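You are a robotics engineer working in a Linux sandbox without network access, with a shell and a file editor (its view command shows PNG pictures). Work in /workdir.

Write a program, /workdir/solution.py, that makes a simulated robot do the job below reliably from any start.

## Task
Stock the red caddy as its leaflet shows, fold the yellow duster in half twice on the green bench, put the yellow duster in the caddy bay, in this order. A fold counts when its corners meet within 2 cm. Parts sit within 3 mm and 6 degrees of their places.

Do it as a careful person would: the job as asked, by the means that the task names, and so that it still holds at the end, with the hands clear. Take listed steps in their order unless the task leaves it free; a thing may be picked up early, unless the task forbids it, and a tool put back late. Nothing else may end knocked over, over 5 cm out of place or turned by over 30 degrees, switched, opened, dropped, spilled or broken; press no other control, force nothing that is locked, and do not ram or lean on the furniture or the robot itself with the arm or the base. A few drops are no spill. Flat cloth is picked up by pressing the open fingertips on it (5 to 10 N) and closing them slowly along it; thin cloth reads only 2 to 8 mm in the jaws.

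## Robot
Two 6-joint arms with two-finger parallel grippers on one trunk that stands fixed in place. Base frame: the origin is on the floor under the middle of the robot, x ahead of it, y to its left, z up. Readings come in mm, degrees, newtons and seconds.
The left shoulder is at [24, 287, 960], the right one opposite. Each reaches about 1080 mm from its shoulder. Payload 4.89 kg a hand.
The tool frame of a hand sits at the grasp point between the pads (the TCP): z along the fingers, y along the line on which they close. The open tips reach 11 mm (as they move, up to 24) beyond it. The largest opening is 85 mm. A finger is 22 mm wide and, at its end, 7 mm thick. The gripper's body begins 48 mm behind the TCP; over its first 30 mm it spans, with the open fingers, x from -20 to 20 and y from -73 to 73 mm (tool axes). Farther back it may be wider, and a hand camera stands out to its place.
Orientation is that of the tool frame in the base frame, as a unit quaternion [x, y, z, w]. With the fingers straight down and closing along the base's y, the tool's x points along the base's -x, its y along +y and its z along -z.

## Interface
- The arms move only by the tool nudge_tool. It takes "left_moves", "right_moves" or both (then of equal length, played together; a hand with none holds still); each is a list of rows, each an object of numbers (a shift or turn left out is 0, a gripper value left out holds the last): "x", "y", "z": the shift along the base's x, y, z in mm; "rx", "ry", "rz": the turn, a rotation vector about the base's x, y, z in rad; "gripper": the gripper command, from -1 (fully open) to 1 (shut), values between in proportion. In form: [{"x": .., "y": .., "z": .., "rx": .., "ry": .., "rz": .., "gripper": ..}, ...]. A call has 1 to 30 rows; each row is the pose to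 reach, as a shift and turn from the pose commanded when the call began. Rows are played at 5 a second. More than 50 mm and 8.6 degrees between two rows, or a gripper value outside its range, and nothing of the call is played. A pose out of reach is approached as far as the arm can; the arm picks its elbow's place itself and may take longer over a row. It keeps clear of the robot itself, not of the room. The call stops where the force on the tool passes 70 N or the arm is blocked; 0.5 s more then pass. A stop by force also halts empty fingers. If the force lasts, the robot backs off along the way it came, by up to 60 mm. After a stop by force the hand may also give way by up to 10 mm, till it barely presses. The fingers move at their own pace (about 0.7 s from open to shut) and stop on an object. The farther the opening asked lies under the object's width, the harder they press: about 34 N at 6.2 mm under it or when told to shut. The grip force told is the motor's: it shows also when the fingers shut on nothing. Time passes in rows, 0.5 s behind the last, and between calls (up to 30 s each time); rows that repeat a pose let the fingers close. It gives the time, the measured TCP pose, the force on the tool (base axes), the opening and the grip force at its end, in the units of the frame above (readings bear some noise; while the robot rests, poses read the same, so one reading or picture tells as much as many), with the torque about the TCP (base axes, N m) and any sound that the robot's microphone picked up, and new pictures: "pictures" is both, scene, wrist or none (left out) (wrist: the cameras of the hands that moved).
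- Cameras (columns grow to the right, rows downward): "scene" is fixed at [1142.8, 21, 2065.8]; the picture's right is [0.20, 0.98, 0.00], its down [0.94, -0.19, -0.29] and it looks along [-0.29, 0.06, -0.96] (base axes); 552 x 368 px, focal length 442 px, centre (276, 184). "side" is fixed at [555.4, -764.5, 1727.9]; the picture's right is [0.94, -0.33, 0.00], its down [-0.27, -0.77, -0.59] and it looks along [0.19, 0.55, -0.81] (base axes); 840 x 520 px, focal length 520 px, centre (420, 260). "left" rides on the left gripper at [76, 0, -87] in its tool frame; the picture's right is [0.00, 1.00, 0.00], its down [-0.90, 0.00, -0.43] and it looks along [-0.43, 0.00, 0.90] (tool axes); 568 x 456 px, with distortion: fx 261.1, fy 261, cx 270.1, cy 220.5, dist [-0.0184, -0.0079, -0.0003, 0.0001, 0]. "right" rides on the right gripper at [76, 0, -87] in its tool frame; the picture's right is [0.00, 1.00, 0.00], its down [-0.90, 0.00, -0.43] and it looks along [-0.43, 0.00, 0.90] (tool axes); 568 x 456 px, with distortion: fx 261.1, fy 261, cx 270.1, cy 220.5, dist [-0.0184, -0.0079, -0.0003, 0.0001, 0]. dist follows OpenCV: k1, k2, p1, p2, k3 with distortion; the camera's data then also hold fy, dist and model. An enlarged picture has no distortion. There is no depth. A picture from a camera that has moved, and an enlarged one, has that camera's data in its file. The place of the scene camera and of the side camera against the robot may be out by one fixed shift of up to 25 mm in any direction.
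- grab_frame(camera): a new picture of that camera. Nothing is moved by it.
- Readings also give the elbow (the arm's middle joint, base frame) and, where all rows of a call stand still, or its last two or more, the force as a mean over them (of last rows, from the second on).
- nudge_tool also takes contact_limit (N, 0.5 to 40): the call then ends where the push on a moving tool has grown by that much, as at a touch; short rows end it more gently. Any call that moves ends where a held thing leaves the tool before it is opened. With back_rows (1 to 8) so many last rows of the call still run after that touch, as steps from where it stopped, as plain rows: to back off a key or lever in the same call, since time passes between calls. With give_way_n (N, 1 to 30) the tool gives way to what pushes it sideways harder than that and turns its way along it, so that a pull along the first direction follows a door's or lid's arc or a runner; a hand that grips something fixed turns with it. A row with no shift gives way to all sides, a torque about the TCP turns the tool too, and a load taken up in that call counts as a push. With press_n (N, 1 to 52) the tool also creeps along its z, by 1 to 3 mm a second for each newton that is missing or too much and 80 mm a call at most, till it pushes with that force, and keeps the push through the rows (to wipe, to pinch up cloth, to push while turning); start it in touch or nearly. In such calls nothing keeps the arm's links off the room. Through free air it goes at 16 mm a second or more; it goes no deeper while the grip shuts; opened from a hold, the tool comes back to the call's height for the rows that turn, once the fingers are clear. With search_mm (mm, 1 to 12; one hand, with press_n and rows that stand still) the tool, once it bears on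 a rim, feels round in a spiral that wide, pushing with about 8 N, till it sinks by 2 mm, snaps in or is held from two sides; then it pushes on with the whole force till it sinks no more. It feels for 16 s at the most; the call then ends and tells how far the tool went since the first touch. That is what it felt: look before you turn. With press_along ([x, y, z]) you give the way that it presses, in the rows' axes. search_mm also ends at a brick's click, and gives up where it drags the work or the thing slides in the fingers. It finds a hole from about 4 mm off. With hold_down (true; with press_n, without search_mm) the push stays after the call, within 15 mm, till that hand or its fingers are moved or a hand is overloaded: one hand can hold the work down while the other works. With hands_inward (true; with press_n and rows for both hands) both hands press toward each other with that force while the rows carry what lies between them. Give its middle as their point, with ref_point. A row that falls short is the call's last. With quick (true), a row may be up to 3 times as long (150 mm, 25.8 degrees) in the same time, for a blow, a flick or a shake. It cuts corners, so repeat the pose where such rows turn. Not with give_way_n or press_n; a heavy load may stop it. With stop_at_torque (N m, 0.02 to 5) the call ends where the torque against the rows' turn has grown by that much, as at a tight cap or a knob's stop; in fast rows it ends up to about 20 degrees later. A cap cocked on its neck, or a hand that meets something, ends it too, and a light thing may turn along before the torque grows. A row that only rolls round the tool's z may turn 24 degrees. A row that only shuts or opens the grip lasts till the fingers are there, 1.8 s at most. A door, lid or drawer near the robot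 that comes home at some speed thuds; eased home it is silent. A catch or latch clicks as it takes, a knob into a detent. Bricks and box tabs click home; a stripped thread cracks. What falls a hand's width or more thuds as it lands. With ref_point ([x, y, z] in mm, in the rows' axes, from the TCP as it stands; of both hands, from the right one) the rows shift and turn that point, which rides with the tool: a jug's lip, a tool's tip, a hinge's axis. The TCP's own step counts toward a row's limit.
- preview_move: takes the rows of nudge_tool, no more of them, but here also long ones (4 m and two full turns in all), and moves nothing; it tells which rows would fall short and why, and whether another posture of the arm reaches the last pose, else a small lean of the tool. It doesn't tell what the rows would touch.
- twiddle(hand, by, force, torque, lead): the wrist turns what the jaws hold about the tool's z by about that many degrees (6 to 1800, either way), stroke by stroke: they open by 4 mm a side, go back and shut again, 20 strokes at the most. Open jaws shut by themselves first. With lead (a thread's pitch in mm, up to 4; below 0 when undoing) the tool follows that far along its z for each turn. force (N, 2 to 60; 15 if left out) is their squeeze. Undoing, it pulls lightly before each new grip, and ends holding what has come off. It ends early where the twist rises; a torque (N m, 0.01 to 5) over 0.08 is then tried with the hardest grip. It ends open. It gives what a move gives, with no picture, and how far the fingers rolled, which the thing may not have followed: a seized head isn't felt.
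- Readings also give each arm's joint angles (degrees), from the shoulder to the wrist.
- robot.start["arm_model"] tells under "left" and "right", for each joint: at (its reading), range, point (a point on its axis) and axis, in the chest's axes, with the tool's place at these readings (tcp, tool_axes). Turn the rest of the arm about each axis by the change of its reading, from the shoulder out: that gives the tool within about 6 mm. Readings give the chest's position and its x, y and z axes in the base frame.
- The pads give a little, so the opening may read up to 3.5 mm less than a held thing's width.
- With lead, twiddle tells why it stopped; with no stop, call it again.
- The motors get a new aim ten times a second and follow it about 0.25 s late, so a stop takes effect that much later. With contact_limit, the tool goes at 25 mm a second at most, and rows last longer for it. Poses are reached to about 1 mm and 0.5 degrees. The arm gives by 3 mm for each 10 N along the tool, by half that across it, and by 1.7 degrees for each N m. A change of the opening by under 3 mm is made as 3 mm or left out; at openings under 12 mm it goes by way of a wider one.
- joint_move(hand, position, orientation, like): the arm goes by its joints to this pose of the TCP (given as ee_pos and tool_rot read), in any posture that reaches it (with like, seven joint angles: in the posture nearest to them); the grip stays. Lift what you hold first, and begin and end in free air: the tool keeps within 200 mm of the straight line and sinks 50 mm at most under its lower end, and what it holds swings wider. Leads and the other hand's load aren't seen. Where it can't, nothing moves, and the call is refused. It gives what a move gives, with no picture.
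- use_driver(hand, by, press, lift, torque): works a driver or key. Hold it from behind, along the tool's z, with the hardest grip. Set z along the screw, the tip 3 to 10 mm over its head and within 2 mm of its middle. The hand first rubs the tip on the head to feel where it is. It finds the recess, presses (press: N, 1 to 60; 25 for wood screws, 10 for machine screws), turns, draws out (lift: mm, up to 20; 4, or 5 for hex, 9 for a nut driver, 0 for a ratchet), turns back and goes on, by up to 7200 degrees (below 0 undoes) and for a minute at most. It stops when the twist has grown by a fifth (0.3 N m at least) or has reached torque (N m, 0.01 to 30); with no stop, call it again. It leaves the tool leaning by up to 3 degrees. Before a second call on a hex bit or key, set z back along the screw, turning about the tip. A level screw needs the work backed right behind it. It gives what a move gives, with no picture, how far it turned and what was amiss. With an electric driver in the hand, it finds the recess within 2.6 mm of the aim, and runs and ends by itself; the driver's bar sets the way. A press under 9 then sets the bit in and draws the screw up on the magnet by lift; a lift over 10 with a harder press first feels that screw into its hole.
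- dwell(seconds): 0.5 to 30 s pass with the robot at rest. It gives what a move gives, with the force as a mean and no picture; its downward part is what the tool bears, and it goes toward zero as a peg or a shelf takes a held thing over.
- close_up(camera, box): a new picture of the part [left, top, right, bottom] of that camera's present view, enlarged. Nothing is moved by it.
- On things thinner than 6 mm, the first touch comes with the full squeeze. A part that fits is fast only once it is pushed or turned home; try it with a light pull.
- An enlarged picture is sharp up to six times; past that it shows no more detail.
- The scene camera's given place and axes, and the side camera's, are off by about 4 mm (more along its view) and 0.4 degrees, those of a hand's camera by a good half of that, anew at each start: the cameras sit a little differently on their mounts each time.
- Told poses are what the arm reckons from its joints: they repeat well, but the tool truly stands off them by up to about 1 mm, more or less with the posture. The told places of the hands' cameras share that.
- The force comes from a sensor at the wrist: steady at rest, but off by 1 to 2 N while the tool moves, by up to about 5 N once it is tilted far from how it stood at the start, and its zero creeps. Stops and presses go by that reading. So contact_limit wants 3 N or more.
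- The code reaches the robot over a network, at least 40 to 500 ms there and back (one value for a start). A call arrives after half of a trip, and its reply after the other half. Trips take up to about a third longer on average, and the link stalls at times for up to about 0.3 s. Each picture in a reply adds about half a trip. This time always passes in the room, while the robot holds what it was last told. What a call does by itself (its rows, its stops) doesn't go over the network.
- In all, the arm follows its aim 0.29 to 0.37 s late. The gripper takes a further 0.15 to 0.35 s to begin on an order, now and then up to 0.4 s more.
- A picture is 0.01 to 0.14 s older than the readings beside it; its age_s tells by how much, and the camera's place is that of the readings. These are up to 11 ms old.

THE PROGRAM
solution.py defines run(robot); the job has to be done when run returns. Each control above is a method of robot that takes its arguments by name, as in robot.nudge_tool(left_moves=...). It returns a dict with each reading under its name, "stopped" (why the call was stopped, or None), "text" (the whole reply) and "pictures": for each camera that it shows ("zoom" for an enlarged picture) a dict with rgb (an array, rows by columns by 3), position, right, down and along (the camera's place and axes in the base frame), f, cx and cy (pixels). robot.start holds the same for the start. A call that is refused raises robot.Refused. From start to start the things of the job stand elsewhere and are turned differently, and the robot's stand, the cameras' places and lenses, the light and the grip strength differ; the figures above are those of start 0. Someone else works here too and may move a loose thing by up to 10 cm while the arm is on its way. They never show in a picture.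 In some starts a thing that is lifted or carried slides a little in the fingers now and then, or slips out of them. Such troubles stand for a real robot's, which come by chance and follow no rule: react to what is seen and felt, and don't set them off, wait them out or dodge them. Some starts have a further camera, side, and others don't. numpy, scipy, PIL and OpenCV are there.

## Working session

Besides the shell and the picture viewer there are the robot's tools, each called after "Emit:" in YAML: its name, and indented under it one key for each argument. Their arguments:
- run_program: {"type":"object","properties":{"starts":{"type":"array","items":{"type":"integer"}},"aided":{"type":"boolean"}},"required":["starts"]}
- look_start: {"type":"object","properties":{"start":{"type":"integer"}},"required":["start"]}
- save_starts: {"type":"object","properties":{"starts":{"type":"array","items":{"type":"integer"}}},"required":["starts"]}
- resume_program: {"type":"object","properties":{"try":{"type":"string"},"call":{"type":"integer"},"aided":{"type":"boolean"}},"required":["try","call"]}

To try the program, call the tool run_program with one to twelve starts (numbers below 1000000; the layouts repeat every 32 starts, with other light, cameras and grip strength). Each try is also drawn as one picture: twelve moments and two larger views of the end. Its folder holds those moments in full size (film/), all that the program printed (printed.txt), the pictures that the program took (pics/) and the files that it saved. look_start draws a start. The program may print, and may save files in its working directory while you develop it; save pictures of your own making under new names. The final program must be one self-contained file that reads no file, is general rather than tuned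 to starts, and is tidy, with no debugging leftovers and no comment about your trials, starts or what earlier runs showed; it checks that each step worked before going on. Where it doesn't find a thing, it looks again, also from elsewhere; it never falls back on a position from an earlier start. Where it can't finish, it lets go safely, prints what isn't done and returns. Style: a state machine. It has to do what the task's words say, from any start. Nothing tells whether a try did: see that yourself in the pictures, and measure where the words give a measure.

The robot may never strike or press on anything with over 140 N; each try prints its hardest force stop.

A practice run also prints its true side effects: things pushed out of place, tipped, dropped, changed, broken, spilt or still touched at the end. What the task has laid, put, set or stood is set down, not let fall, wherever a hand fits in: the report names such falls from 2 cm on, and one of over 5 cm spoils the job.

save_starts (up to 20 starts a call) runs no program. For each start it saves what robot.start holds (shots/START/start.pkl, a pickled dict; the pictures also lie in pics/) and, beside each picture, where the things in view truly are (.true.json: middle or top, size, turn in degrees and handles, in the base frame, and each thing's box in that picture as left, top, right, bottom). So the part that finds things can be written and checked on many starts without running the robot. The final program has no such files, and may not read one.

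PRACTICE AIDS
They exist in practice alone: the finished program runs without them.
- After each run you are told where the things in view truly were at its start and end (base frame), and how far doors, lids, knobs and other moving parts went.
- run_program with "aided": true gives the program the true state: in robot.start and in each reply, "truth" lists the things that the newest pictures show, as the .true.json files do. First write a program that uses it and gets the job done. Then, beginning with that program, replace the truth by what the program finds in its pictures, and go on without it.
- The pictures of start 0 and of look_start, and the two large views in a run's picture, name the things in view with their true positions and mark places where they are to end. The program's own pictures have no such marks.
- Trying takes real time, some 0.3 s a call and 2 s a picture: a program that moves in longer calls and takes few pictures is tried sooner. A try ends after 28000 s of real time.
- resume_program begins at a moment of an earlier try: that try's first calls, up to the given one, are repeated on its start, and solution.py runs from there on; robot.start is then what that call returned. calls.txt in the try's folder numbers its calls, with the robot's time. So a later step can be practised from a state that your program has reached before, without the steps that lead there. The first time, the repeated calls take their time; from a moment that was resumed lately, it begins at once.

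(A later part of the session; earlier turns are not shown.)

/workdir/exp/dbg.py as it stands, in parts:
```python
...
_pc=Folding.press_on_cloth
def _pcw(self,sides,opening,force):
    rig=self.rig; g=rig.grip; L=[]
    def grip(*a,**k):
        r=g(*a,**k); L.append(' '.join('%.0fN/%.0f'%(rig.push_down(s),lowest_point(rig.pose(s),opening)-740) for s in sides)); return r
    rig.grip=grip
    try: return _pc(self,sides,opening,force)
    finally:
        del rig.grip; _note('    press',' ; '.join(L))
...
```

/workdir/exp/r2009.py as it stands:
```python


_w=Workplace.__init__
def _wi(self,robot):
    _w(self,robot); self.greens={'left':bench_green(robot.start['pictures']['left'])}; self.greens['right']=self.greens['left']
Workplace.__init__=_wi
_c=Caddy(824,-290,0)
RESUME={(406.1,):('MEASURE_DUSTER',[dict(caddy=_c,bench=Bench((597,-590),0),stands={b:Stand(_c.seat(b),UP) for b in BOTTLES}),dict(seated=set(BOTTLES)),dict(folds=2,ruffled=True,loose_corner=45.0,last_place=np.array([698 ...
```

```bash
cd /workdir && cat src/75_fold.py src/80_job.py src/65_states.py
```

```text
# ---------------------------------------------------------------- the states that fold and stow the duster

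PINCH_OPENING, PINCH_FORCE = 42.0, 7.0
SHOVE_FORCE, SHOVE_INSET = 8.0, 78.0
PAT_FORCE, PAT_SPOTS = 7.0, ((15.0, 14.0), (32.0, 12.0))  # from the corner along its hem, and in from that hem
PINCH_INSET = (16.0, 13.0)  # from the hem that is lifted, and from the side hems
WIDE_HOLD, NARROW_HOLD = 269.0, 114.0
LAYING_HEADING = -84.0
OVERHANG = 15.0  # over the bench's edge: enough to take hold of, too little to droop
TIP_CLEARANCE, FACE_LEAN = 2.0, -60.0


class Folding:
    """Folds the duster sideways, then away from the robot, and lays it in the bay.

    Open, it is pinched up by two corners. Folded, it is pushed over the bench's edge
    and taken there by its faces, so that all layers are held.
    """

    def __init__(self, place):
        self.place, self.rig = place, place.rig
        self.sheet = self.last_place = None
        self.loose_corner = None  # the heading, from its middle, of the corner where the hems meet
        self.folds, self.shoves, self.flat_length = 0, 0, 0.0
        self.ruffled = self.stowed = False

    # ---- helpers

    def carry(self, hems, width, steps=1, **options):
        self.rig.reach(hem_paths(hems, width, steps), **options)

    def holds(self, side):
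        return 0.8 < self.rig.opening(side) < 15

    def check_hold(self):
        for side in SIDES:
            if not self.holds(side):
                raise Setback(f"the {side} hand does not hold the duster")

    def press_on_cloth(self, sides, opening, force, thickest=12.0):
        """Let the fingertips down until each hand bears on the duster."""
        rig = self.rig
        for _ in range(4):
            rig.grip(sides, [opening] * 7, press_n=force, press_along=DOWN)
            if all(rig.push_down(side) > force / 2 and lowest_point(rig.pose(side), opening) < BENCH_Z + thickest
                   for side in sides):
                return
        raise Setback("the fingertips did not come down on the duster")

    def shut_on_cloth(self, goals=None, **options):
        """Close both jaws in even steps, and go on if cloth that shifts between them halts the call."""
        for _ in range(3):
            here = {side: self.rig.pose(side) for side in SIDES}
            opening = max(map(self.rig.opening, SIDES))
            shares = [*np.linspace(0, 1, int(opening / 4.5) + 1)[1:], 1, 1]
            if not self.rig.play({side: [(blend(here[side], (goals or here)[side], share), (1 - share) * opening)
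                                         for share in shares] for side in SIDES}, **options):
                break
        self.check_hold()

    def corner(self, side, guess, direction, radius):
        found = find_corner(self.place.look(side), guess, unit(direction), radius)
        if found is None:
            raise Setback(f"the {side} hand's camera does not show the duster's corner")
        return found

    def look_at_sheet(self, target, distance, height=CLOTH_HEIGHT):
        """The duster as the left hand sees it from above; the hand follows until all of it shows."""
        for heading in (100, 100, 60, 140):
            view = self.place.look_from("left", target, distance, heading, 15)
            points, shown = yellow_outline([view], target, 420.0, 1.5, height)
            if len(points) < 150:
                return None
            if shown.all():
                return Sheet(points)
            target, distance = above(points.mean(axis=0), 0.0), max(distance, 420.0)
        return None

    def shove(self, start, goal, angle):
        """Press the open left hand on the duster, turn it by the angle and take it to the goal."""
        rig, opening = self.rig, 80.0
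        first = 180.0 - angle / 2

        def pressing(point, heading, height):
            return tips_at(above(point, height), tool_axes(toward(heading), 0), opening)

        self.place.go_alone("left", pressing(start, first, 60.0), opening)
        rig.reach({"left": [pressing(start, first, 18.0)]})
        self.press_on_cloth(["left"], opening, SHOVE_FORCE)
        height = lowest_point(rig.pose("left"), opening) - BENCH_Z
        path = [pressing(start, first + share * angle, height) for share in (0.5, 1.0)]
        rig.move({"left": path + [pressing(goal, first + angle, height)]}, pace=8.0, rest=1, press_n=SHOVE_FORCE)
        self.place.rise(["left"], 60.0)

    def take_by_faces(self):
        """Shut both hands on the hem that stands out over the edge; gives the place between them.

        The lower fingertips first rise under the hem, so that drooping layers are lifted, not crumpled.
        """
        bench, rig, opening = self.place.bench, self.rig, 56.0
        hold = bench.at_depth((self.sheet.near_left + self.sheet.near_right) / 2, -TIP_CLEARANCE)
        sin, cos = np.sin(np.radians(-FACE_LEAN)), np.cos(np.radians(-FACE_LEAN))
        shortfall = tip_reach(0) - tip_reach(opening)

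        def hem(back, height, lean):
            return Hem(hold - back * bench.inward, bench.heading, height, lean)

        def lower_tips(back, height):
            return hem(back - shortfall * sin - opening / 2 * cos, height - shortfall * cos + opening / 2 * sin,
                       FACE_LEAN)

        rig.travel(holding(hem(20, 100, -30), NARROW_HOLD), SAFE_Z, opening)
        self.carry([hem(25, 50, -35), hem(55, 45, FACE_LEAN), lower_tips(72, -24)], NARROW_HOLD)
        self.carry([lower_tips(4, -24)], NARROW_HOLD, pace=20.0, rest=1)
        self.carry([lower_tips(4, -1)], NARROW_HOLD, pace=4.0, rest=1)
        self.shut_on_cloth(holding(hem(0, 3, FACE_LEAN), NARROW_HOLD))
        return hold

    def go_on_from(self, sheet):
        """The next state, by where the duster lies and how often it looks folded."""
        self.sheet, self.last_place = sheet, sheet.middle
        if self.place.caddy.covers(sheet.middle):
            return State.INSPECT_BAY
        folds = sheet.folds()
        partly_over_edge = self.folds > 0 and self.place.bench.depth(sheet.corners).min() < 5
        if partly_over_edge and (folds is None or folds > self.folds):
            folds = self.folds
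        if folds is None:
            raise Setback("the duster does not lie flat and square")
        self.folds = folds
        if folds == 0:
            return State.PINCH_CORNERS
        return State.PAT_CORNER if self.ruffled else State.ALIGN

    # ---- states

    def search_duster(self):
        caddy = self.place.caddy
        points, _ = yellow_outline(self.place.overview(), caddy.to_base([0, 300, 0]), 600.0, 4.0)
        targets = [points.mean(axis=0)] if len(points) > 60 else []
        for target in targets + list(caddy.to_base([[0, 400, 0], [0, 650, 0], [0, 150, 0]])):
            sheet = self.look_at_sheet(target, 420.0)
            if sheet:
                return self.go_on_from(sheet)
        raise Setback("the duster is not to be seen")

    def measure_duster(self):
        sheet = self.look_at_sheet(self.last_place, 420.0 - 50 * self.folds)
        if not sheet:
            raise Setback("the duster is not where it was left")
        return self.go_on_from(sheet)

    def pinch_corners(self):
        sheet, rig = self.sheet, self.rig
        ahead = level(sheet.far_left + sheet.far_right - sheet.near_left - sheet.near_right)
        outward = {"left": left_of(ahead), "right": -left_of(ahead)}
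        corners = {"left": sheet.near_left, "right": sheet.near_right}
        hems = {"left": level(sheet.far_left - sheet.near_left), "right": level(sheet.far_right - sheet.near_right)}

        def over(side, height):
            spot = corners[side] + PINCH_INSET[0] * hems[side] - PINCH_INSET[1] * outward[side]
            return leaned(side, above(spot, height), tool_axes(outward[side], 0), ahead)

        rig.travel({side: over(side, 70.0) for side in SIDES}, SAFE_Z, PINCH_OPENING)
        for side in SIDES:
            seen = find_corner(self.place.look(side), corners[side], unit(outward[side] - ahead), 45.0)
            if seen is None or span(seen, corners[side]) > 12:
                raise Setback("the duster has moved")
            corners[side] = seen
        rig.reach({side: [over(side, 40.0), over(side, 16.0)] for side in SIDES})
        self.press_on_cloth(SIDES, PINCH_OPENING, PINCH_FORCE)
        self.shut_on_cloth(press_n=PINCH_FORCE, press_along=DOWN)
        return State.FOLD_SIDEWAYS

    def fold_sideways(self):
        """Hang the duster up, lay half of it down toward the caddy and bring the held hem back."""
        place, rig, bench = self.place, self.rig, self.place.bench
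        left, right = (rig.pose(side).pos + tip_reach(0) * rig.pose(side).rot[:, 2] for side in SIDES)
        start, heading = above((left + right) / 2, 0.0), heading_of(left_of(right - left))
        beside = max(place.caddy.to_base([0, CADDY_HALF_WIDTH, 0])[1] + 35, 80.0) + FOLDED_SIZE
        free = bench.at_depth(np.array([0.0, beside, BENCH_Z]), DUSTER_SIZE / 2 + 18)
        laying = bench.heading + LAYING_HEADING
        ends = [free + sign * DUSTER_SIZE / 2 * left_of(toward(laying)) for sign in (1, -1)]

        def hem(distance, height):
            return Hem(free + distance * toward(laying), laying, height, 0.0)

        self.carry([Hem(start, heading, 25.0, 0.0)], span(left, right), pace=12.0)
        self.carry([Hem(start, heading, 50.0, 0.0)], WIDE_HOLD, pace=12.0)
        self.check_hold()
        self.carry([Hem(start, heading, 50.0, 0.0), Hem(start + 60 * toward(heading), heading, 290.0, 0.0),
                    hem(0, 290.0)], WIDE_HOLD, 4, pace=25.0, rest=4)
        self.check_hold()
        self.last_place = free + FOLDED_SIZE / 2 * toward(laying)
        self.carry([hem(0, 290.0), hem(15, 258.0), hem(152, 120.0)], WIDE_HOLD, 3, pace=15.0)
        for leg in (((125, 120.0), (88, 98.0), (52, 52.0)), ((23, 14.0),)):
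            side_way = left_of(toward(laying))
            ends = [self.corner(side, end, sign * side_way - toward(laying), 80.0)
                    for side, end, sign in zip(SIDES, ends, (1, -1))]
            free, laying = (ends[0] + ends[1]) / 2, heading_of(left_of(ends[1] - ends[0]))
            self.check_hold()
            self.carry([hem(*place_on_leg) for place_on_leg in leg], WIDE_HOLD, pace=12.0)
        rig.grip(SIDES, [10, 20, 30, 40, 40])
        place.rise(SIDES, 80.0)
        self.folds = 1
        return State.MEASURE_DUSTER

    def align(self):
        """Turn and push the folded duster until the hem to be held stands out over the bench's edge."""
        sheet, bench = self.sheet, self.place.bench
        angle = (bench.heading - sheet.heading + 45) % 90 - 45
        if self.folds == 1:
            angle += 90 * (sheet.width > sheet.length)
        elif self.loose_corner is not None:
            angle += 90 * round(((bench.heading + 135 - self.loose_corner - angle + 180) % 360 - 180) / 90)
        spin = turn(UP, angle)
        turned = (sheet.corners - sheet.middle) @ spin.T
        near_hem = turned[np.argsort(turned @ bench.inward)[:2]].mean(axis=0)
        half_length = np.linalg.norm(near_hem)
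        if bench.depth(sheet.corners).min() > 5:
            self.flat_length = 2 * half_length
        drooping = max(self.flat_length - 2 * half_length - 5, 0.0)
        overhang = drooping - bench.depth(sheet.middle + near_hem)
        leeway = self.shoves / 2
        if abs(angle) < 3 + leeway and abs(overhang - OVERHANG) < 2 + leeway:
            self.shoves = 0
            return State.FOLD_AWAY if self.folds == 1 else State.STOW
        spot = sheet.middle + (near_hem + SHOVE_INSET * bench.inward) @ spin
        goal = bench.at_depth(spot, SHOVE_INSET + drooping - OVERHANG)
        self.shove(spot, goal, angle)
        self.shoves += 1
        self.last_place = goal + (half_length - SHOVE_INSET) * bench.inward
        if self.loose_corner is not None:
            self.loose_corner += angle
        return State.MEASURE_DUSTER

    def fold_away(self):
        """Take the near hem over to the far one."""
        sheet, bench, rig = self.sheet, self.place.bench, self.rig
        hold = self.take_by_faces()
        grip_depth = (hold - sheet.near_left) @ bench.inward
        far_hem = hold + sheet.far_left - sheet.near_left
        far_corner = sheet.far_left - 105 * bench.inward
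        self.loose_corner = bench.heading + 45

        def hem(place, distance, height, lean):
            return Hem(place + distance * bench.inward, bench.heading, height, lean)

        self.carry([hem(hold, 0, 3, FACE_LEAN), hem(hold, -10, 60, -45), hem(hold, -60, 110, -25),
                    hem(hold, -5, 150, -10)], NARROW_HOLD, 3, pace=15.0)
        for leg in (((-150, 145, -5), (-95, 115, 0), (-60, 66, 5)), ((-9 - grip_depth, 20, 12),)):
            self.check_hold()
            far_corner = self.corner("left", far_corner, bench.inward + bench.left, 70.0)
            far_hem = bench.at_depth(far_hem, bench.depth(far_corner))
            self.carry([hem(far_hem, *place) for place in leg], NARROW_HOLD, pace=12.0)
        rig.grip(SIDES, [12, 20, 30, 30])
        self.carry([hem(far_hem, 10 - grip_depth, 24, 10)], NARROW_HOLD, pace=8.0)
        self.place.rise(SIDES, 80.0)
        self.folds, self.ruffled, self.last_place = 2, True, far_hem - FOLDED_SIZE / 2 * bench.inward
        return State.MEASURE_DUSTER

    def pat_corner(self):
        """Press flat any crease that props the layers apart where their corners meet."""
        self.ruffled = False
        corner = outermost(self.sheet.corners, toward(self.loose_corner))
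        along, inward = toward(self.loose_corner + 135), toward(self.loose_corner - 135)
        rot = tool_axes(toward(90), 0)
        spots = [corner + distance * along + inset * inward for distance, inset in PAT_SPOTS]
        self.place.go_alone("left", leaned("left", above(spots[0], 60.0), rot), 0.0)
        for spot in spots:
            self.rig.reach({"left": [leaned("left", above(spot, height), rot) for height in (45.0, 26.0)]})
            self.press_on_cloth(["left"], 0.0, PAT_FORCE, thickest=22.0)
            self.place.rise(["left"], 45.0)
        return State.MEASURE_DUSTER

    def stow(self):
        """Carry the duster to the bay, let its far hem touch the floor and draw it out flat backward."""
        place, bench, caddy = self.place, self.place.bench, self.place.caddy
        hanging = FOLDED_SIZE - OVERHANG + TIP_CLEARANCE

        def in_bay(distance, height, lean=-40.0):
            return Hem(caddy.to_base([distance, leftward, 0]), caddy.place[2], height, lean)

        for leftward in (0, 15, 30, 45):  # as near to the bay's middle as the left arm reaches
            if posture("left", holding(in_bay(58, hanging + 20), NARROW_HOLD)["left"]).stretch < 785:
                break
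        hold = self.take_by_faces()
        self.carry([Hem(hold, bench.heading, 3.0, FACE_LEAN), Hem(hold, bench.heading, 60.0, -45.0),
                    Hem(hold + 40 * bench.inward, bench.heading, hanging + 70, -40.0),
                    in_bay(-30, hanging + 70), in_bay(58, hanging + 20)], NARROW_HOLD, 3, pace=20.0, rest=3)
        self.check_hold()
        self.carry([in_bay(58, hanging + 20), in_bay(40, hanging - 15), in_bay(-28, 55.0),
                    in_bay(-60, 24.0, -30.0)], NARROW_HOLD, 3, pace=12.0)
        self.rig.grip(SIDES, [12, 20, 20])
        self.carry([in_bay(-62, 24.0, -5.0), in_bay(-78, 36.0, -5.0)], NARROW_HOLD, 2, pace=6.0)
        self.carry([in_bay(-78, 170.0, -20.0)], NARROW_HOLD)
        self.ruffled, self.last_place = self.loose_corner is not None, in_bay(0, 0).middle
        return State.INSPECT_BAY

    def inspect_bay(self):
        caddy = self.place.caddy
        sheet = self.look_at_sheet(self.last_place, 320.0, FLOOR_HEIGHT + CLOTH_HEIGHT)
        if not sheet or np.any(np.abs(caddy.to_local(sheet.outline)[:, :2]) > np.add(BAY_HALF, 4)):
            raise Setback("the duster is not in the bay")
        self.sheet, self.stowed, self.folds = sheet, True, sheet.folds() or 0
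        return State.PAT_CORNER if self.ruffled else State.FINISH

    def drop_cloth(self):
        """Lower what the hands hold of the duster, open them and draw them up."""
        rig = self.rig
        if any(map(self.holds, SIDES)):
            drop = min(lowest_point(rig.pose(side), 40.0) - self.place.caddy.ground(rig.pose(side).pos)
                       for side in SIDES) - 25
            if drop > 0:
                rig.move({side: [shifted(rig.pose(side), -drop * UP)] for side in SIDES}, pace=20.0, contact_limit=6)
        rig.grip(SIDES, [20, 40, 40, 40])
        self.place.rise(SIDES, 80.0)
        return State.MEASURE_DUSTER


# ---------------------------------------------------------------- the state machine

# For each state: its action, the state that follows a setback, and how often it may be entered.
# Only states that begin with empty hands have a limit, so the run never ends with a thing held.
Step = namedtuple("Step", "action after_setback most_visits", defaults=[np.inf])


def steps_of(stocking, folding):
    return {
        State.FIND_CADDY: Step(stocking.find_caddy, State.FIND_CADDY, 4),
        State.SURVEY: Step(stocking.survey, State.FIND_CADDY),
        State.CHOOSE_BOTTLE: Step(stocking.choose_bottle, State.FINISH),
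        State.HOVER: Step(stocking.hover, State.SEARCH_NEARBY, 36),
        State.GRASP: Step(stocking.grasp, State.LET_GO),
        State.CARRY: Step(stocking.carry, State.LET_GO),
        State.LOWER: Step(stocking.lower, State.LET_GO),
        State.RELEASE: Step(stocking.release, State.LET_GO),
        State.LET_GO: Step(stocking.let_go, State.SEARCH_NEARBY),
        State.ROLL_CLEAR: Step(stocking.roll_clear, State.MAKE_ROOM, 12),
        State.MAKE_ROOM: Step(stocking.make_room, State.SEARCH_NEARBY, 8),
        State.SEARCH_NEARBY: Step(stocking.search_nearby, State.SEARCH_BENCH),
        State.SEARCH_BENCH: Step(stocking.search_bench, State.SEARCH_BENCH, 12),
        State.INSPECT_RACK: Step(stocking.inspect_rack, State.INSPECT_RACK, 8),
        State.SEARCH_DUSTER: Step(folding.search_duster, State.SEARCH_DUSTER, 5),
        State.MEASURE_DUSTER: Step(folding.measure_duster, State.SEARCH_DUSTER),
        State.PINCH_CORNERS: Step(folding.pinch_corners, State.DROP_CLOTH, 10),
        State.FOLD_SIDEWAYS: Step(folding.fold_sideways, State.DROP_CLOTH),
        State.ALIGN: Step(folding.align, State.DROP_CLOTH, 24),
        State.FOLD_AWAY: Step(folding.fold_away, State.DROP_CLOTH, 6),
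        State.PAT_CORNER: Step(folding.pat_corner, State.DROP_CLOTH),
        State.STOW: Step(folding.stow, State.DROP_CLOTH, 4),
        State.INSPECT_BAY: Step(folding.inspect_bay, State.SEARCH_DUSTER, 5),
        State.DROP_CLOTH: Step(folding.drop_cloth, State.MEASURE_DUSTER),
    }


def left_undone(stocking, folding):
    undone = [f"the {bottle.name} is not in its hole" for bottle in stocking.waiting()]
    if folding.folds != 2:
        undone.append("the duster is not folded twice")
    if not folding.stowed:
        undone.append("the duster is not in the bay")
    return undone


def run(robot):
    place = Workplace(robot)
    stocking, folding = Stocking(place), Folding(place)
    steps, visits = steps_of(stocking, folding), Counter()
    state = State.FIND_CADDY
    while state is not State.FINISH and visits[state] < steps[state].most_visits:
        visits[state] += 1
        try:
            state = steps[state].action()
        except (Setback, robot.Refused) as setback:
            print(f"{state.name}: {setback}")
            state = steps[state].after_setback
    try:
        place.park()
    except (Setback, robot.Refused) as setback:
        print(f"The hands could not be drawn back: {setback}")
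    undone = left_undone(stocking, folding)
    print("Not done: " + "; ".join(undone) + "." if undone else "The job is done.")


class State(Enum):
    FIND_CADDY = auto()
    SURVEY = auto()
    CHOOSE_BOTTLE = auto()
    HOVER = auto()
    GRASP = auto()
    CARRY = auto()
    LOWER = auto()
    RELEASE = auto()
    LET_GO = auto()
    ROLL_CLEAR = auto()
    MAKE_ROOM = auto()
    SEARCH_NEARBY = auto()
    SEARCH_BENCH = auto()
    INSPECT_RACK = auto()
    SEARCH_DUSTER = auto()
    MEASURE_DUSTER = auto()
    PINCH_CORNERS = auto()
    FOLD_SIDEWAYS = auto()
    ALIGN = auto()
    FOLD_AWAY = auto()
    PAT_CORNER = auto()
    STOW = auto()
    INSPECT_BAY = auto()
    DROP_CLOTH = auto()
    FINISH = auto()
```

```bash
cd /workdir && sed -i 's/def _pcw(self,sides,opening,force):/def _pcw(self,sides,opening,force,**kw):/; s/try: return _pc(self,sides,opening,force)/try: return _pc(self,sides,opening,force,**kw)/' exp/dbg.py && ./mk exp/r2009.py exp/dbg.py && python3 -c "import solution"; cat src/50_cloth.py src/60_place.py
```

```text
# ---------------------------------------------------------------- seeing and holding the duster

DUSTER_SIZE, FOLDED_SIZE = 296.0, 146.0
CLOTH_HEIGHT = 3.0

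# A hem held by both hands: its middle on the bench, the heading square to it, the fingertips'
# height, and their lean (below zero they point along the heading).
Hem = namedtuple("Hem", "middle heading height lean")


def yellow_outline(views, centre, radius, step, height=CLOTH_HEIGHT):
    """The outline of the largest yellow patch around a place, and which of its points are in view."""
    offsets = np.arange(-radius, radius + 0.1, step)
    points = grid(centre[0] + offsets, centre[1] + offsets, [BENCH_Z + height]).reshape(len(offsets), -1, 3)
    patch = cv2.morphologyEx(np.uint8(mean_colour(views, "yellow", points) > 0.4), cv2.MORPH_OPEN, np.ones((2, 2)))
    outlines = cv2.findContours(patch, cv2.RETR_EXTERNAL, cv2.CHAIN_APPROX_NONE)[0]
    if not outlines:
        return np.zeros((0, 3)), np.zeros(0, bool)
    columns, rows = max(outlines, key=cv2.contourArea)[:, 0].T
    shown = ndimage.minimum_filter(sum(view.shows(points) for view in views), 7, mode="constant") > 0.9
    return points[rows, columns], shown[rows, columns]


def outermost(outline_points, direction):
    reach = outline_points @ direction
    return above(outline_points[reach > reach.max() - 1.0].mean(axis=0), 0.0)


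def find_corner(view, guess, direction, radius):
    """The duster's corner near the guess that points in this direction, or None."""
    points, shown = yellow_outline([view], guess, radius, 1.0)
    if len(points) < 100 or not shown[(points @ direction).argmax()]:
        return None
    return outermost(points, direction)


class Sheet:
    """The duster as seen from above: its corners, its sides and how often it looks folded."""

    def __init__(self, outline_points):
        self.outline = outline_points
        flat = np.float32(outline_points[:, :2])
        ahead = toward((cv2.minAreaRect(flat)[2] + 45) % 90 - 45)
        left = left_of(ahead)
        self.corners = np.array([outermost(outline_points, unit(a * ahead + b * left))
                                 for a, b in ((-1, 1), (-1, -1), (1, -1), (1, 1))])
        self.near_left, self.near_right, self.far_right, self.far_left = self.corners
        self.middle = self.corners.mean(axis=0)
        lengthwise = (self.far_left + self.far_right - self.near_left - self.near_right) / 2
        crosswise = (self.far_left + self.near_left - self.far_right - self.near_right) / 2
        self.length, self.width = np.linalg.norm(lengthwise), np.linalg.norm(crosswise)
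        self.heading = heading_of(lengthwise - left_of(crosswise))
        self.area = cv2.contourArea(flat)

    def folds(self):
        """0, 1 or 2 by its size; None if it lies in no such shape, as when a fold's hems lie far apart."""
        sides = (self.length, self.width)
        whole = sum(abs(side - DUSTER_SIZE) < 35 for side in sides)
        halved = sum(-25 < side - FOLDED_SIZE < 16 for side in sides)
        return halved if whole + halved == 2 and abs(self.area / (self.length * self.width) - 1) < 0.2 else None


def holding(hem, width):
    """Both hands on the ends of a hem, their cameras outward; close together, the wrists lean apart."""
    left = left_of(toward(hem.heading))
    return {side: leaned(side, above(hem.middle + sign * width / 2 * left, hem.height),
                         turn(left, hem.lean) @ tool_axes(sign * left, -9.0 if width < 200 else 0.0))
            for side, sign in zip(SIDES, (1, -1))}


def hem_paths(hems, width, steps=1):
    """The two hands' paths through these places of a hem."""
    places = hems[:1] + [Hem(*(a + (b - a) * (k + 1) / steps for a, b in zip(first, second)))
                         for first, second in zip(hems, hems[1:]) for k in range(steps)]
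    return {side: [holding(hem, width)[side] for hem in places] for side in SIDES}


# ---------------------------------------------------------------- what the robot knows of its place

PARKED = {"left": Pose(np.array([480.0, 520.0, 1050.0]), tool_axes(toward(180), 0)),
          "right": Pose(np.array([440.0, -560.0, 1050.0]), tool_axes(toward(180), 0))}
SAFE_Z = BENCH_Z + 135


class Workplace:
    """The robot at its bench, and where the things were last seen."""

    def __init__(self, robot):
        self.rig = Rig(robot)
        self.greens = {camera: bench_green(picture) for camera, picture in robot.start["pictures"].items()}
        self.mounts = {side: np.zeros(6) for side in SIDES}
        self.caddy = self.bench = None
        self.stands = {}

    def room(self, without=None):
        return Room(self.caddy, self.bench,
                    {bottle: stand for bottle, stand in self.stands.items() if bottle != without})

    def park(self, sides=SIDES):
        goals = {side: PARKED[side] for side in sides
                 if np.linalg.norm(self.rig.pose(side).pos - PARKED[side].pos) > 20}
        if goals:
            self.rig.travel(goals, SAFE_Z)

    def go_alone(self, side, pose, opening=WIDEST_OPENING):
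        """Take one empty hand somewhere, with the other one out of its way."""
        self.park([other for other in SIDES if other != side])
        self.rig.travel({side: pose}, SAFE_Z, opening)

    def rise(self, sides, height):
        """Lift the hands straight up until their fingertips are this high over the bench."""
        for _ in range(3):
            poses = {side: self.rig.pose(side) for side in sides}
            if not self.rig.move({side: [shifted(pose, max(BENCH_Z + height - lowest_point(pose, 0.0), 0.0) * UP)]
                                  for side, pose in poses.items()}, pace=25.0):
                return
        raise Setback("a hand cannot be lifted")

    def look(self, side):
        return View(self.rig.picture(side), self.greens[side], self.rig.pose(side), self.rig.opening(side),
                    self.mounts[side])

    def look_from(self, side, target, distance, heading, tilt):
        self.go_alone(side, viewpoint(self.room(), side, target, distance, heading, tilt))
        return self.look(side)

    def overview(self):
        """The fixed cameras' views, with the arms drawn back."""
        self.park()
        return [View(self.rig.picture(camera), green) for camera, green in self.greens.items() if camera not in SIDES]
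```

Emit:
resume_program:
  try: "075_start2009"
  call: 164
  aided: true

```text
start 2009: the program ran to its end; ended at 518 s after 47 calls; force stops 0; side effects: none; picture: runs/083_start2009/film.png
truly, at the start (base frame, mm): oil dropper middle [630.0, -527.0, 791.0], turned 49.0 degrees; thread locker middle [764.0, -83.0, 775.0], turned -167.0 degrees; grease pot middle [654.0, -307.0, 767.0], turned -75.0 degrees; sealant stick middle [669.0, -372.0, 777.0], turned -87.0 degrees; leak tester middle [648.0, -125.0, 787.0], turned 58.0 degrees; graphite puffer middle [763.0, -510.0, 778.0], turned 136.0 degrees; yellow duster middle [817.0, 187.0, 742.0], its own corners [[650.0, 296.0, 741.0], [690.0, 40.0, 741.0], [984.0, 62.0, 741.0], [940.0, 355.0, 741.0]], 94% lying open; green bench top [946.0, 10.0, 740.0], turned -90.0 degrees; caddy bay top [824.0, -290.0, 744.0], turned -90.0 degrees; red caddy middle [856.0, -290.0, 753.0], turned -90.0 degrees
truly, at the end (base frame, mm): oil dropper middle [966.0, -166.0, 795.0], turned -79.0 degrees; thread locker middle [966.0, -210.0, 779.0], turned -119.0 degrees; grease pot middle [966.0, -260.0, 771.0], turned 108.0 degrees; sealant stick middle [965.0, -311.0, 781.0], turned 42.0 degrees; leak tester middle [965.0, -361.0, 791.0], turned -78.0 degrees; graphite puffer middle [965.0, -414.0, 782.0], turned 48.0 degrees; yellow duster middle [814.0, -243.0, 748.0], its own corners [[742.0, -175.0, 752.0], [745.0, -174.0, 752.0], [746.0, -175.0, 753.0], [745.0, -171.0, 745.0]], 26% lying open; green bench top [946.0, 10.0, 740.0], turned -90.0 degrees; caddy bay top [824.0, -290.0, 744.0], turned -90.0 degrees
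The job is done.
```

```bash
cd /workdir && cat runs/083_start2009/notes.txt | cut -c1-260
```

```text
resumed (406.1,) MEASURE_DUSTER 406.1
 408   3s 2 MEASURE_DUSTER 626,212 623,64 769,64 766,211 hd -0.1 143 x 147 fill 1.04 || 764,212,4 764,210,24 762,208,25 770,210,1 top 25 | 7 3 | 20 25 21 24
    press 1N/6 ; 6N/4
    press 1N/6 ; 6N/4
 425  25s 2 PAT_CORNER 
 427   3s 3 MEASURE_DUSTER 627,211 624,64 770,63 764,209 hd -0.1 141 x 147 fill 1.06 || 761,214,9 763,212,9 765,210,9 770,210,1 top 18 | 13 3 | 3 9 6 11
    press 9N/2
 440  21s 3 ALIGN 
 445   3s 4 MEASURE_DUSTER 583,198 579,62 726,54 730,200 hd -1.3 147 x 141 fill 1.06 || 582,198,9 584,199,10 585,199,11 586,204,0 top 17 | 12 1 | 2 12 4 11
 445   0s 4 ALIGN 
    faces [4.7, 6.8]
 482  94s 4 STOW 
 491   5s 5 INSPECT_BAY 744,-171 740,-308 885,-313 888,-169 hd -1.1 144 x 141 fill 1.03 || 744,-176,17 746,-174,17 747,-175,18 745,-171,5 top 19 | 13 2 | 3 14 3 12
    press 5N/7
    press 5N/7
 506  18s 5 PAT_CORNER 
 510   4s 6 MEASURE_DUSTER 742,-171 741,-309 887,-314 889,-168 hd -0.6 147 x 142 fill 1.03 || 742,-175,12 745,-174,12 746,-175,13 745,-171,5 top 20 | 9 2 | 3 9 4 8
 511   2s 7 INSPECT_BAY 741,-171 741,-309 885,-314 888,-169 hd -0.6 146 x 141 fill 1.03 || 742,-175,12 745,-174,12 746,-175,13 745,-171,5 top 20 | 9 2 | 3 9 4 8
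```

```bash
cd /workdir && ./mk exp/dbg.py && python3 -c "import solution"
```

```text
(no output)
```

Emit:
run_program:
  starts: [160,162,163,165,168,171,175,183,185,186,187,190]
  aided: true

```text
start 160: the program ran to its end; ended at 661 s after 272 calls; force stops 0; side effects: none; picture: runs/084_start160/film.png
truly, at the start (base frame, mm): oil dropper middle [701.0, -442.0, 791.0], turned 124.0 degrees; thread locker middle [804.0, -12.0, 775.0], turned -23.0 degrees; grease pot middle [663.0, -286.0, 767.0], turned -109.0 degrees; sealant stick middle [640.0, -454.0, 777.0], turned 31.0 degrees; leak tester middle [668.0, -77.0, 787.0], turned -7.0 degrees; graphite puffer middle [640.0, -187.0, 778.0], turned 154.0 degrees; yellow duster middle [830.0, 210.0, 742.0], its own corners [[649.0, 292.0, 741.0], [727.0, 45.0, 741.0], [1013.0, 111.0, 741.0], [927.0, 394.0, 741.0]], 94% lying open; green bench top [946.0, 60.0, 740.0], turned -90.0 degrees; caddy bay top [823.0, -240.0, 744.0], turned -90.0 degrees
truly, at the end (base frame, mm): oil dropper middle [965.0, -116.0, 795.0], turned -12.0 degrees; thread locker middle [965.0, -161.0, 779.0], turned 25.0 degrees; grease pot middle [965.0, -212.0, 771.0], turned 123.0 degrees; sealant stick middle [965.0, -261.0, 781.0], turned 171.0 degrees; leak tester middle [964.0, -312.0, 791.0], turned -147.0 degrees; graphite puffer middle [965.0, -367.0, 782.0], turned -102.0 degrees; yellow duster middle [812.0, -240.0, 747.0], its own corners [[738.0, -171.0, 747.0], [741.0, -170.0, 751.0], [740.0, -172.0, 753.0], [740.0, -171.0, 745.0]], 27% lying open; green bench top [946.0, 60.0, 740.0], turned -90.0 degrees; caddy bay top [823.0, -240.0, 744.0], turned -90.0 degrees
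CARRY: stopped in row 27 (right hand): the held thing left the tool; the commanded pose is now the measured one
The job is done.

start 162: the program ran to its end; ended at 537 s after 211 calls; force stops 0; side effects: none; picture: runs/084_start162/film.png
truly, at the start (base frame, mm): oil dropper middle [720.0, -308.0, 791.0], turned -61.0 degrees; thread locker middle [712.0, -116.0, 775.0], turned -91.0 degrees; grease pot middle [700.0, -196.0, 767.0], turned 133.0 degrees; sealant stick middle [733.0, -505.0, 777.0], turned 154.0 degrees; leak tester middle [870.0, -1.0, 787.0], turned -119.0 degrees; graphite puffer middle [718.0, -51.0, 778.0], turned 112.0 degrees; yellow duster middle [850.0, 214.0, 742.0], its own corners [[687.0, 328.0, 741.0], [719.0, 71.0, 741.0], [1013.0, 84.0, 741.0], [978.0, 378.0, 741.0]], 94% lying open; green bench top [996.0, 60.0, 740.0], turned -90.0 degrees; caddy bay top [873.0, -240.0, 744.0], turned -90.0 degrees
truly, at the end (base frame, mm): oil dropper middle [1014.0, -116.0, 795.0], turned 147.0 degrees; thread locker middle [1014.0, -161.0, 779.0], turned 173.0 degrees; grease pot middle [1014.0, -210.0, 771.0], turned -3.0 degrees; sealant stick middle [1014.0, -263.0, 781.0], turned 58.0 degrees; leak tester middle [1014.0, -313.0, 791.0], turned -95.0 degrees; graphite puffer middle [1015.0, -366.0, 782.0], turned -16.0 degrees; yellow duster middle [860.0, -194.0, 747.0], its own corners [[782.0, -128.0, 746.0], [789.0, -123.0, 750.0], [787.0, -131.0, 752.0], [786.0, -127.0, 745.0]], 27% lying open; green bench top [996.0, 60.0, 740.0], turned -90.0 degrees; caddy bay top [873.0, -240.0, 744.0], turned -90.0 degrees
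The job is done.

start 163: the program ran to its end; ended at 533 s after 216 calls; force stops 0; side effects: none; picture: runs/084_start163/film.png
truly, at the start (base frame, mm): oil dropper middle [745.0, -437.0, 791.0], turned 178.0 degrees; thread locker middle [623.0, -202.0, 775.0], turned 165.0 degrees; grease pot middle [823.0, -419.0, 767.0], turned 32.0 degrees; sealant stick middle [644.0, -258.0, 777.0], turned -150.0 degrees; leak tester middle [686.0, 4.0, 787.0], turned -146.0 degrees; graphite puffer middle [644.0, -84.0, 778.0], turned 92.0 degrees; yellow duster middle [808.0, 284.0, 742.0], its own corners [[701.0, 452.0, 741.0], [632.0, 202.0, 741.0], [908.0, 101.0, 741.0], [990.0, 386.0, 741.0]], 94% lying open; green bench top [946.0, 110.0, 740.0], turned -90.0 degrees; caddy bay top [823.0, -190.0, 744.0], turned -90.0 degrees; red caddy middle [856.0, -190.0, 753.0], turned -90.0 degrees
truly, at the end (base frame, mm): oil dropper middle [965.0, -66.0, 795.0], turned 50.0 degrees; thread locker middle [964.0, -111.0, 779.0], turned 21.0 degrees; grease pot middle [965.0, -160.0, 771.0], turned -80.0 degrees; sealant stick middle [965.0, -212.0, 781.0], turned 114.0 degrees; leak tester middle [965.0, -263.0, 791.0], turned 70.0 degrees; graphite puffer middle [965.0, -314.0, 782.0], turned -27.0 degrees; yellow duster middle [814.0, -191.0, 747.0], its own corners [[743.0, -119.0, 747.0], [742.0, -121.0, 751.0], [742.0, -123.0, 753.0], [744.0, -120.0, 745.0]], 26% lying open; green bench top [946.0, 110.0, 740.0], turned -90.0 degrees; caddy bay top [823.0, -190.0, 744.0], turned -90.0 degrees
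The job is done.

start 165: the program ran to its end; ended at 500 s after 215 calls; force stops 0; side effects: none; picture: runs/084_start165/film.png
truly, at the start (base frame, mm): oil dropper middle [749.0, -392.0, 791.0], turned -178.0 degrees; thread locker middle [720.0, 49.0, 775.0], turned 45.0 degrees; grease pot middle [648.0, -108.0, 767.0], turned 66.0 degrees; sealant stick middle [665.0, -302.0, 777.0], turned 109.0 degrees; leak tester middle [657.0, 36.0, 787.0], turned -143.0 degrees; graphite puffer middle [830.0, 49.0, 778.0], turned 88.0 degrees; yellow duster middle [832.0, 316.0, 742.0], its own corners [[655.0, 407.0, 741.0], [721.0, 157.0, 741.0], [1011.0, 209.0, 741.0], [937.0, 495.0, 741.0]], 94% lying open; green bench top [946.0, 160.0, 740.0], turned -90.0 degrees; caddy bay top [823.0, -140.0, 744.0], turned -90.0 degrees; red caddy middle [856.0, -140.0, 753.0], turned -90.0 degrees
truly, at the end (base frame, mm): oil dropper middle [965.0, -17.0, 795.0], turned 47.0 degrees; thread locker middle [965.0, -61.0, 779.0], turned -28.0 degrees; grease pot middle [966.0, -112.0, 771.0], turned -78.0 degrees; sealant stick middle [965.0, -164.0, 781.0], turned 13.0 degrees; leak tester middle [965.0, -213.0, 791.0], turned 72.0 degrees; graphite puffer middle [965.0, -266.0, 782.0], turned 120.0 degrees; yellow duster middle [811.0, -142.0, 748.0], its own corners [[737.0, -74.0, 747.0], [742.0, -70.0, 750.0], [741.0, -73.0, 752.0], [739.0, -74.0, 745.0]], 27% lying open; green bench top [946.0, 160.0, 740.0], turned -90.0 degrees; caddy bay top [823.0, -140.0, 744.0], turned -90.0 degrees
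The job is done.

start 168: the program ran to its end; ended at 632 s after 237 calls; force stops 0; side effects: none; picture: runs/084_start168/film.png
truly, at the start (base frame, mm): oil dropper middle [656.0, -161.0, 791.0], turned 121.0 degrees; thread locker middle [698.0, -36.0, 775.0], turned 41.0 degrees; grease pot middle [687.0, -466.0, 767.0], turned -90.0 degrees; sealant stick middle [767.0, -35.0, 777.0], turned 159.0 degrees; leak tester middle [640.0, -66.0, 787.0], turned -16.0 degrees; graphite puffer middle [661.0, -321.0, 778.0], turned 147.0 degrees; yellow duster middle [822.0, 217.0, 742.0], its own corners [[636.0, 289.0, 741.0], [729.0, 47.0, 741.0], [1011.0, 130.0, 741.0], [907.0, 407.0, 741.0]], 94% lying open; green bench top [946.0, 60.0, 740.0], turned -90.0 degrees; caddy bay top [824.0, -240.0, 744.0], turned -90.0 degrees; red caddy middle [856.0, -240.0, 753.0], turned -90.0 degrees
truly, at the end (base frame, mm): oil dropper middle [964.0, -117.0, 795.0], turned -32.0 degrees; thread locker middle [965.0, -161.0, 779.0], turned -63.0 degrees; grease pot middle [965.0, -209.0, 771.0], turned 158.0 degrees; sealant stick middle [965.0, -262.0, 781.0], turned -153.0 degrees; leak tester middle [965.0, -312.0, 791.0], turned -152.0 degrees; graphite puffer middle [964.0, -366.0, 782.0], turned 119.0 degrees; yellow duster middle [814.0, -241.0, 748.0], its own corners [[742.0, -170.0, 750.0], [743.0, -172.0, 751.0], [742.0, -173.0, 753.0], [743.0, -171.0, 745.0]], 26% lying open; green bench top [946.0, 60.0, 740.0], turned -90.0 degrees; caddy bay top [824.0, -240.0, 744.0], turned -90.0 degrees
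LOWER: the graphite puffer did not go down to its place
The job is done.

start 171: the program ran to its end; ended at 516 s after 214 calls; force stops 0; side effects: none; picture: runs/084_start171/film.png
truly, at the start (base frame, mm): oil dropper middle [605.0, -408.0, 791.0], turned -19.0 degrees; thread locker middle [670.0, -238.0, 775.0], turned 4.0 degrees; grease pot middle [655.0, -124.0, 767.0], turned -74.0 degrees; sealant stick middle [821.0, -413.0, 777.0], turned -82.0 degrees; leak tester middle [856.0, 55.0, 787.0], turned -13.0 degrees; graphite puffer middle [638.0, -3.0, 778.0], turned 104.0 degrees; yellow duster middle [805.0, 256.0, 742.0], its own corners [[627.0, 345.0, 741.0], [696.0, 95.0, 741.0], [985.0, 151.0, 741.0], [908.0, 437.0, 741.0]], 94% lying open; green bench top [946.0, 110.0, 740.0], turned -90.0 degrees; caddy bay top [823.0, -190.0, 744.0], turned -90.0 degrees; red caddy middle [856.0, -190.0, 753.0], turned -90.0 degrees
truly, at the end (base frame, mm): oil dropper middle [964.0, -66.0, 795.0], turned -146.0 degrees; thread locker middle [964.0, -110.0, 779.0], turned -108.0 degrees; grease pot middle [965.0, -161.0, 771.0], turned 142.0 degrees; sealant stick middle [965.0, -213.0, 781.0], turned -154.0 degrees; leak tester middle [965.0, -262.0, 791.0], turned 3.0 degrees; graphite puffer middle [965.0, -315.0, 782.0], turned -24.0 degrees; yellow duster middle [811.0, -192.0, 748.0], its own corners [[741.0, -121.0, 747.0], [742.0, -119.0, 751.0], [742.0, -121.0, 753.0], [741.0, -122.0, 745.0]], 26% lying open; green bench top [946.0, 110.0, 740.0], turned -90.0 degrees; caddy bay top [823.0, -190.0, 744.0], turned -90.0 degrees
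The job is done.

start 175: the program ran to its end; ended at 484 s after 219 calls; force stops 0; side effects: none; picture: runs/084_start175/film.png
truly, at the start (base frame, mm): oil dropper middle [788.0, -295.0, 791.0], turned -60.0 degrees; thread locker middle [680.0, -20.0, 775.0], turned 92.0 degrees; grease pot middle [658.0, -105.0, 767.0], turned -87.0 degrees; sealant stick middle [648.0, -222.0, 777.0], turned 81.0 degrees; leak tester middle [798.0, 153.0, 787.0], turned -89.0 degrees; graphite puffer middle [658.0, -291.0, 778.0], turned 92.0 degrees; yellow duster middle [818.0, 354.0, 742.0], its own corners [[657.0, 470.0, 741.0], [685.0, 213.0, 741.0], [979.0, 221.0, 741.0], [949.0, 516.0, 741.0]], 93% lying open; green bench top [946.0, 210.0, 740.0], turned -90.0 degrees; caddy bay top [823.0, -90.0, 744.0], turned -90.0 degrees; red caddy middle [856.0, -90.0, 753.0], turned -90.0 degrees
truly, at the end (base frame, mm): oil dropper middle [965.0, 33.0, 795.0], turned 156.0 degrees; thread locker middle [965.0, -11.0, 779.0], turned -12.0 degrees; grease pot middle [965.0, -60.0, 771.0], turned 130.0 degrees; sealant stick middle [966.0, -113.0, 781.0], turned -23.0 degrees; leak tester middle [966.0, -162.0, 791.0], turned -81.0 degrees; graphite puffer middle [965.0, -216.0, 782.0], turned -11.0 degrees; yellow duster middle [812.0, -90.0, 747.0], its own corners [[739.0, -19.0, 749.0], [743.0, -19.0, 750.0], [743.0, -23.0, 752.0], [739.0, -20.0, 745.0]], 27% lying open; green bench top [946.0, 210.0, 740.0], turned -90.0 degrees; caddy bay top [823.0, -90.0, 744.0], turned -90.0 degrees
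The job is done.

start 183: the program ran to its end; ended at 529 s after 217 calls; force stops 0; side effects: none; picture: runs/084_start183/film.png
truly, at the start (base frame, mm): oil dropper middle [650.0, -415.0, 791.0], turned -112.0 degrees; thread locker middle [639.0, -153.0, 775.0], turned -26.0 degrees; grease pot middle [749.0, -468.0, 767.0], turned 96.0 degrees; sealant stick middle [618.0, 36.0, 777.0], turned -19.0 degrees; leak tester middle [668.0, -84.0, 787.0], turned -83.0 degrees; graphite puffer middle [636.0, -317.0, 778.0], turned 119.0 degrees; yellow duster middle [788.0, 217.0, 742.0], its own corners [[647.0, 357.0, 741.0], [634.0, 98.0, 741.0], [926.0, 61.0, 741.0], [943.0, 356.0, 741.0]], 94% lying open; green bench top [946.0, 60.0, 740.0], turned -90.0 degrees; caddy bay top [823.0, -240.0, 744.0], turned -90.0 degrees
truly, at the end (base frame, mm): oil dropper middle [966.0, -117.0, 795.0], turned 107.0 degrees; thread locker middle [965.0, -161.0, 779.0], turned 30.0 degrees; grease pot middle [966.0, -211.0, 771.0], turned -16.0 degrees; sealant stick middle [965.0, -263.0, 781.0], turned 69.0 degrees; leak tester middle [965.0, -314.0, 791.0], turned 141.0 degrees; graphite puffer middle [965.0, -365.0, 782.0], turned 26.0 degrees; yellow duster middle [812.0, -242.0, 748.0], its own corners [[742.0, -171.0, 747.0], [741.0, -171.0, 751.0], [740.0, -174.0, 752.0], [743.0, -172.0, 745.0]], 26% lying open; green bench top [946.0, 60.0, 740.0], turned -90.0 degrees; caddy bay top [823.0, -240.0, 744.0], turned -90.0 degrees
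The job is done.

start 185: the program ran to its end; ended at 840 s after 338 calls; force stops 0; side effects: none; picture: runs/084_start185/film.png
truly, at the start (base frame, mm): oil dropper middle [630.0, -527.0, 791.0], turned 49.0 degrees; thread locker middle [764.0, -83.0, 775.0], turned -167.0 degrees; grease pot middle [653.0, -307.0, 767.0], turned -75.0 degrees; sealant stick middle [669.0, -372.0, 777.0], turned -87.0 degrees; leak tester middle [648.0, -125.0, 787.0], turned 58.0 degrees; graphite puffer middle [762.0, -510.0, 778.0], turned 136.0 degrees; yellow duster middle [817.0, 187.0, 742.0], its own corners [[650.0, 296.0, 741.0], [690.0, 40.0, 741.0], [984.0, 62.0, 741.0], [940.0, 355.0, 741.0]], 94% lying open; green bench top [946.0, 10.0, 740.0], turned -90.0 degrees; caddy bay top [823.0, -290.0, 744.0], turned -90.0 degrees; red caddy middle [856.0, -290.0, 753.0], turned -90.0 degrees
truly, at the end (base frame, mm): oil dropper middle [964.0, -167.0, 795.0], turned -71.0 degrees; thread locker middle [964.0, -211.0, 779.0], turned -119.0 degrees; grease pot middle [964.0, -261.0, 771.0], turned 166.0 degrees; sealant stick middle [965.0, -314.0, 781.0], turned -32.0 degrees; leak tester middle [964.0, -363.0, 791.0], turned -78.0 degrees; graphite puffer middle [965.0, -416.0, 782.0], turned 48.0 degrees; yellow duster middle [811.0, -246.0, 748.0], its own corners [[740.0, -176.0, 747.0], [741.0, -174.0, 751.0], [740.0, -176.0, 753.0], [740.0, -177.0, 745.0]], 27% lying open; green bench top [946.0, 10.0, 740.0], turned -90.0 degrees; caddy bay top [823.0, -290.0, 744.0], turned -90.0 degrees
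LOWER: the oil dropper did not go down to its place
CARRY: stopped in row 7 (right hand): the held thing left the tool; the commanded pose is now the measured one
LOWER: the grease pot did not go down to its place
CARRY: stopped in row 16 (right hand): the held thing left the tool; the commanded pose is now the measured one
The job is done.

start 186: the program ran to its end; ended at 528 s after 221 calls; force stops 0; side effects: none; picture: runs/084_start186/film.png
truly, at the start (base frame, mm): oil dropper middle [701.0, -403.0, 791.0], turned 31.0 degrees; thread locker middle [804.0, -500.0, 775.0], turned 57.0 degrees; grease pot middle [708.0, -336.0, 767.0], turned 89.0 degrees; sealant stick middle [775.0, -66.0, 777.0], turned -83.0 degrees; leak tester middle [681.0, -123.0, 787.0], turned 40.0 degrees; graphite puffer middle [863.0, -53.0, 778.0], turned 72.0 degrees; yellow duster middle [849.0, 144.0, 742.0], its own corners [[671.0, 232.0, 741.0], [741.0, -17.0, 741.0], [1029.0, 40.0, 741.0], [952.0, 325.0, 741.0]], 94% lying open; green bench top [996.0, 10.0, 740.0], turned -90.0 degrees; caddy bay top [873.0, -290.0, 744.0], turned -90.0 degrees
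truly, at the end (base frame, mm): oil dropper middle [1016.0, -167.0, 795.0], turned -65.0 degrees; thread locker middle [1015.0, -211.0, 779.0], turned -32.0 degrees; grease pot middle [1016.0, -261.0, 771.0], turned -41.0 degrees; sealant stick middle [1016.0, -313.0, 781.0], turned -51.0 degrees; leak tester middle [1015.0, -363.0, 791.0], turned -96.0 degrees; graphite puffer middle [1015.0, -415.0, 782.0], turned 96.0 degrees; yellow duster middle [863.0, -246.0, 748.0], its own corners [[792.0, -174.0, 747.0], [794.0, -173.0, 752.0], [794.0, -177.0, 754.0], [794.0, -176.0, 745.0]], 27% lying open; green bench top [996.0, 10.0, 740.0], turned -90.0 degrees; caddy bay top [873.0, -290.0, 744.0], turned -90.0 degrees
The job is done.

start 187: the program ran to its end; ended at 576 s after 220 calls; force stops 0; side effects: none; picture: runs/084_start187/film.png
truly, at the start (base frame, mm): oil dropper middle [796.0, -290.0, 791.0], turned 132.0 degrees; thread locker middle [704.0, -111.0, 775.0], turned -34.0 degrees; grease pot middle [715.0, 23.0, 767.0], turned -84.0 degrees; sealant stick middle [681.0, -178.0, 777.0], turned 81.0 degrees; leak tester middle [852.0, 136.0, 787.0], turned -69.0 degrees; graphite puffer middle [755.0, 95.0, 778.0], turned 126.0 degrees; yellow duster middle [848.0, 339.0, 742.0], its own corners [[669.0, 426.0, 741.0], [741.0, 177.0, 741.0], [1029.0, 236.0, 741.0], [949.0, 521.0, 741.0]], 94% lying open; green bench top [996.0, 210.0, 740.0], turned -90.0 degrees; caddy bay top [873.0, -90.0, 744.0], turned -90.0 degrees
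truly, at the end (base frame, mm): oil dropper middle [1015.0, 33.0, 795.0], turned 148.0 degrees; thread locker middle [1015.0, -11.0, 779.0], turned -137.0 degrees; grease pot middle [1015.0, -61.0, 771.0], turned -76.0 degrees; sealant stick middle [1014.0, -113.0, 781.0], turned -38.0 degrees; leak tester middle [1015.0, -163.0, 791.0], turned -53.0 degrees; graphite puffer middle [1016.0, -215.0, 782.0], turned 142.0 degrees; yellow duster middle [862.0, -96.0, 748.0], its own corners [[788.0, -28.0, 747.0], [794.0, -22.0, 749.0], [793.0, -24.0, 751.0], [789.0, -28.0, 745.0]], 27% lying open; green bench top [996.0, 210.0, 740.0], turned -90.0 degrees; caddy bay top [873.0, -90.0, 744.0], turned -90.0 degrees
The job is done.

start 190: the program ran to its end; ended at 630 s after 246 calls; force stops 0; side effects: none; picture: runs/084_start190/film.png
truly, at the start (base frame, mm): oil dropper middle [845.0, -477.0, 791.0], turned -111.0 degrees; thread locker middle [728.0, -496.0, 775.0], turned 123.0 degrees; grease pot middle [696.0, -189.0, 767.0], turned -119.0 degrees; sealant stick middle [688.0, -268.0, 777.0], turned -73.0 degrees; leak tester middle [713.0, -104.0, 787.0], turned -49.0 degrees; graphite puffer middle [861.0, -37.0, 778.0], turned -90.0 degrees; yellow duster middle [884.0, 212.0, 742.0], its own corners [[761.0, 368.0, 741.0], [717.0, 113.0, 741.0], [1002.0, 40.0, 741.0], [1055.0, 331.0, 741.0]], 94% lying open; green bench top [996.0, 60.0, 740.0], turned -90.0 degrees; caddy bay top [873.0, -240.0, 744.0], turned -90.0 degrees; red caddy middle [906.0, -240.0, 753.0], turned -90.0 degrees
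truly, at the end (base frame, mm): oil dropper middle [1015.0, -117.0, 795.0], turned -87.0 degrees; thread locker middle [1015.0, -161.0, 779.0], turned 27.0 degrees; grease pot middle [1016.0, -211.0, 771.0], turned 39.0 degrees; sealant stick middle [1015.0, -263.0, 781.0], turned 175.0 degrees; leak tester middle [1015.0, -313.0, 791.0], turned 175.0 degrees; graphite puffer middle [1016.0, -366.0, 782.0], turned -56.0 degrees; yellow duster middle [864.0, -197.0, 749.0], its own corners [[794.0, -129.0, 747.0], [797.0, -123.0, 749.0], [796.0, -127.0, 751.0], [795.0, -129.0, 745.0]], 27% lying open; green bench top [996.0, 60.0, 740.0], turned -90.0 degrees; caddy bay top [873.0, -240.0, 744.0], turned -90.0 degrees
CARRY: stopped in row 11 (right hand): the held thing left the tool; the commanded pose is now the measured one
The job is done.
```

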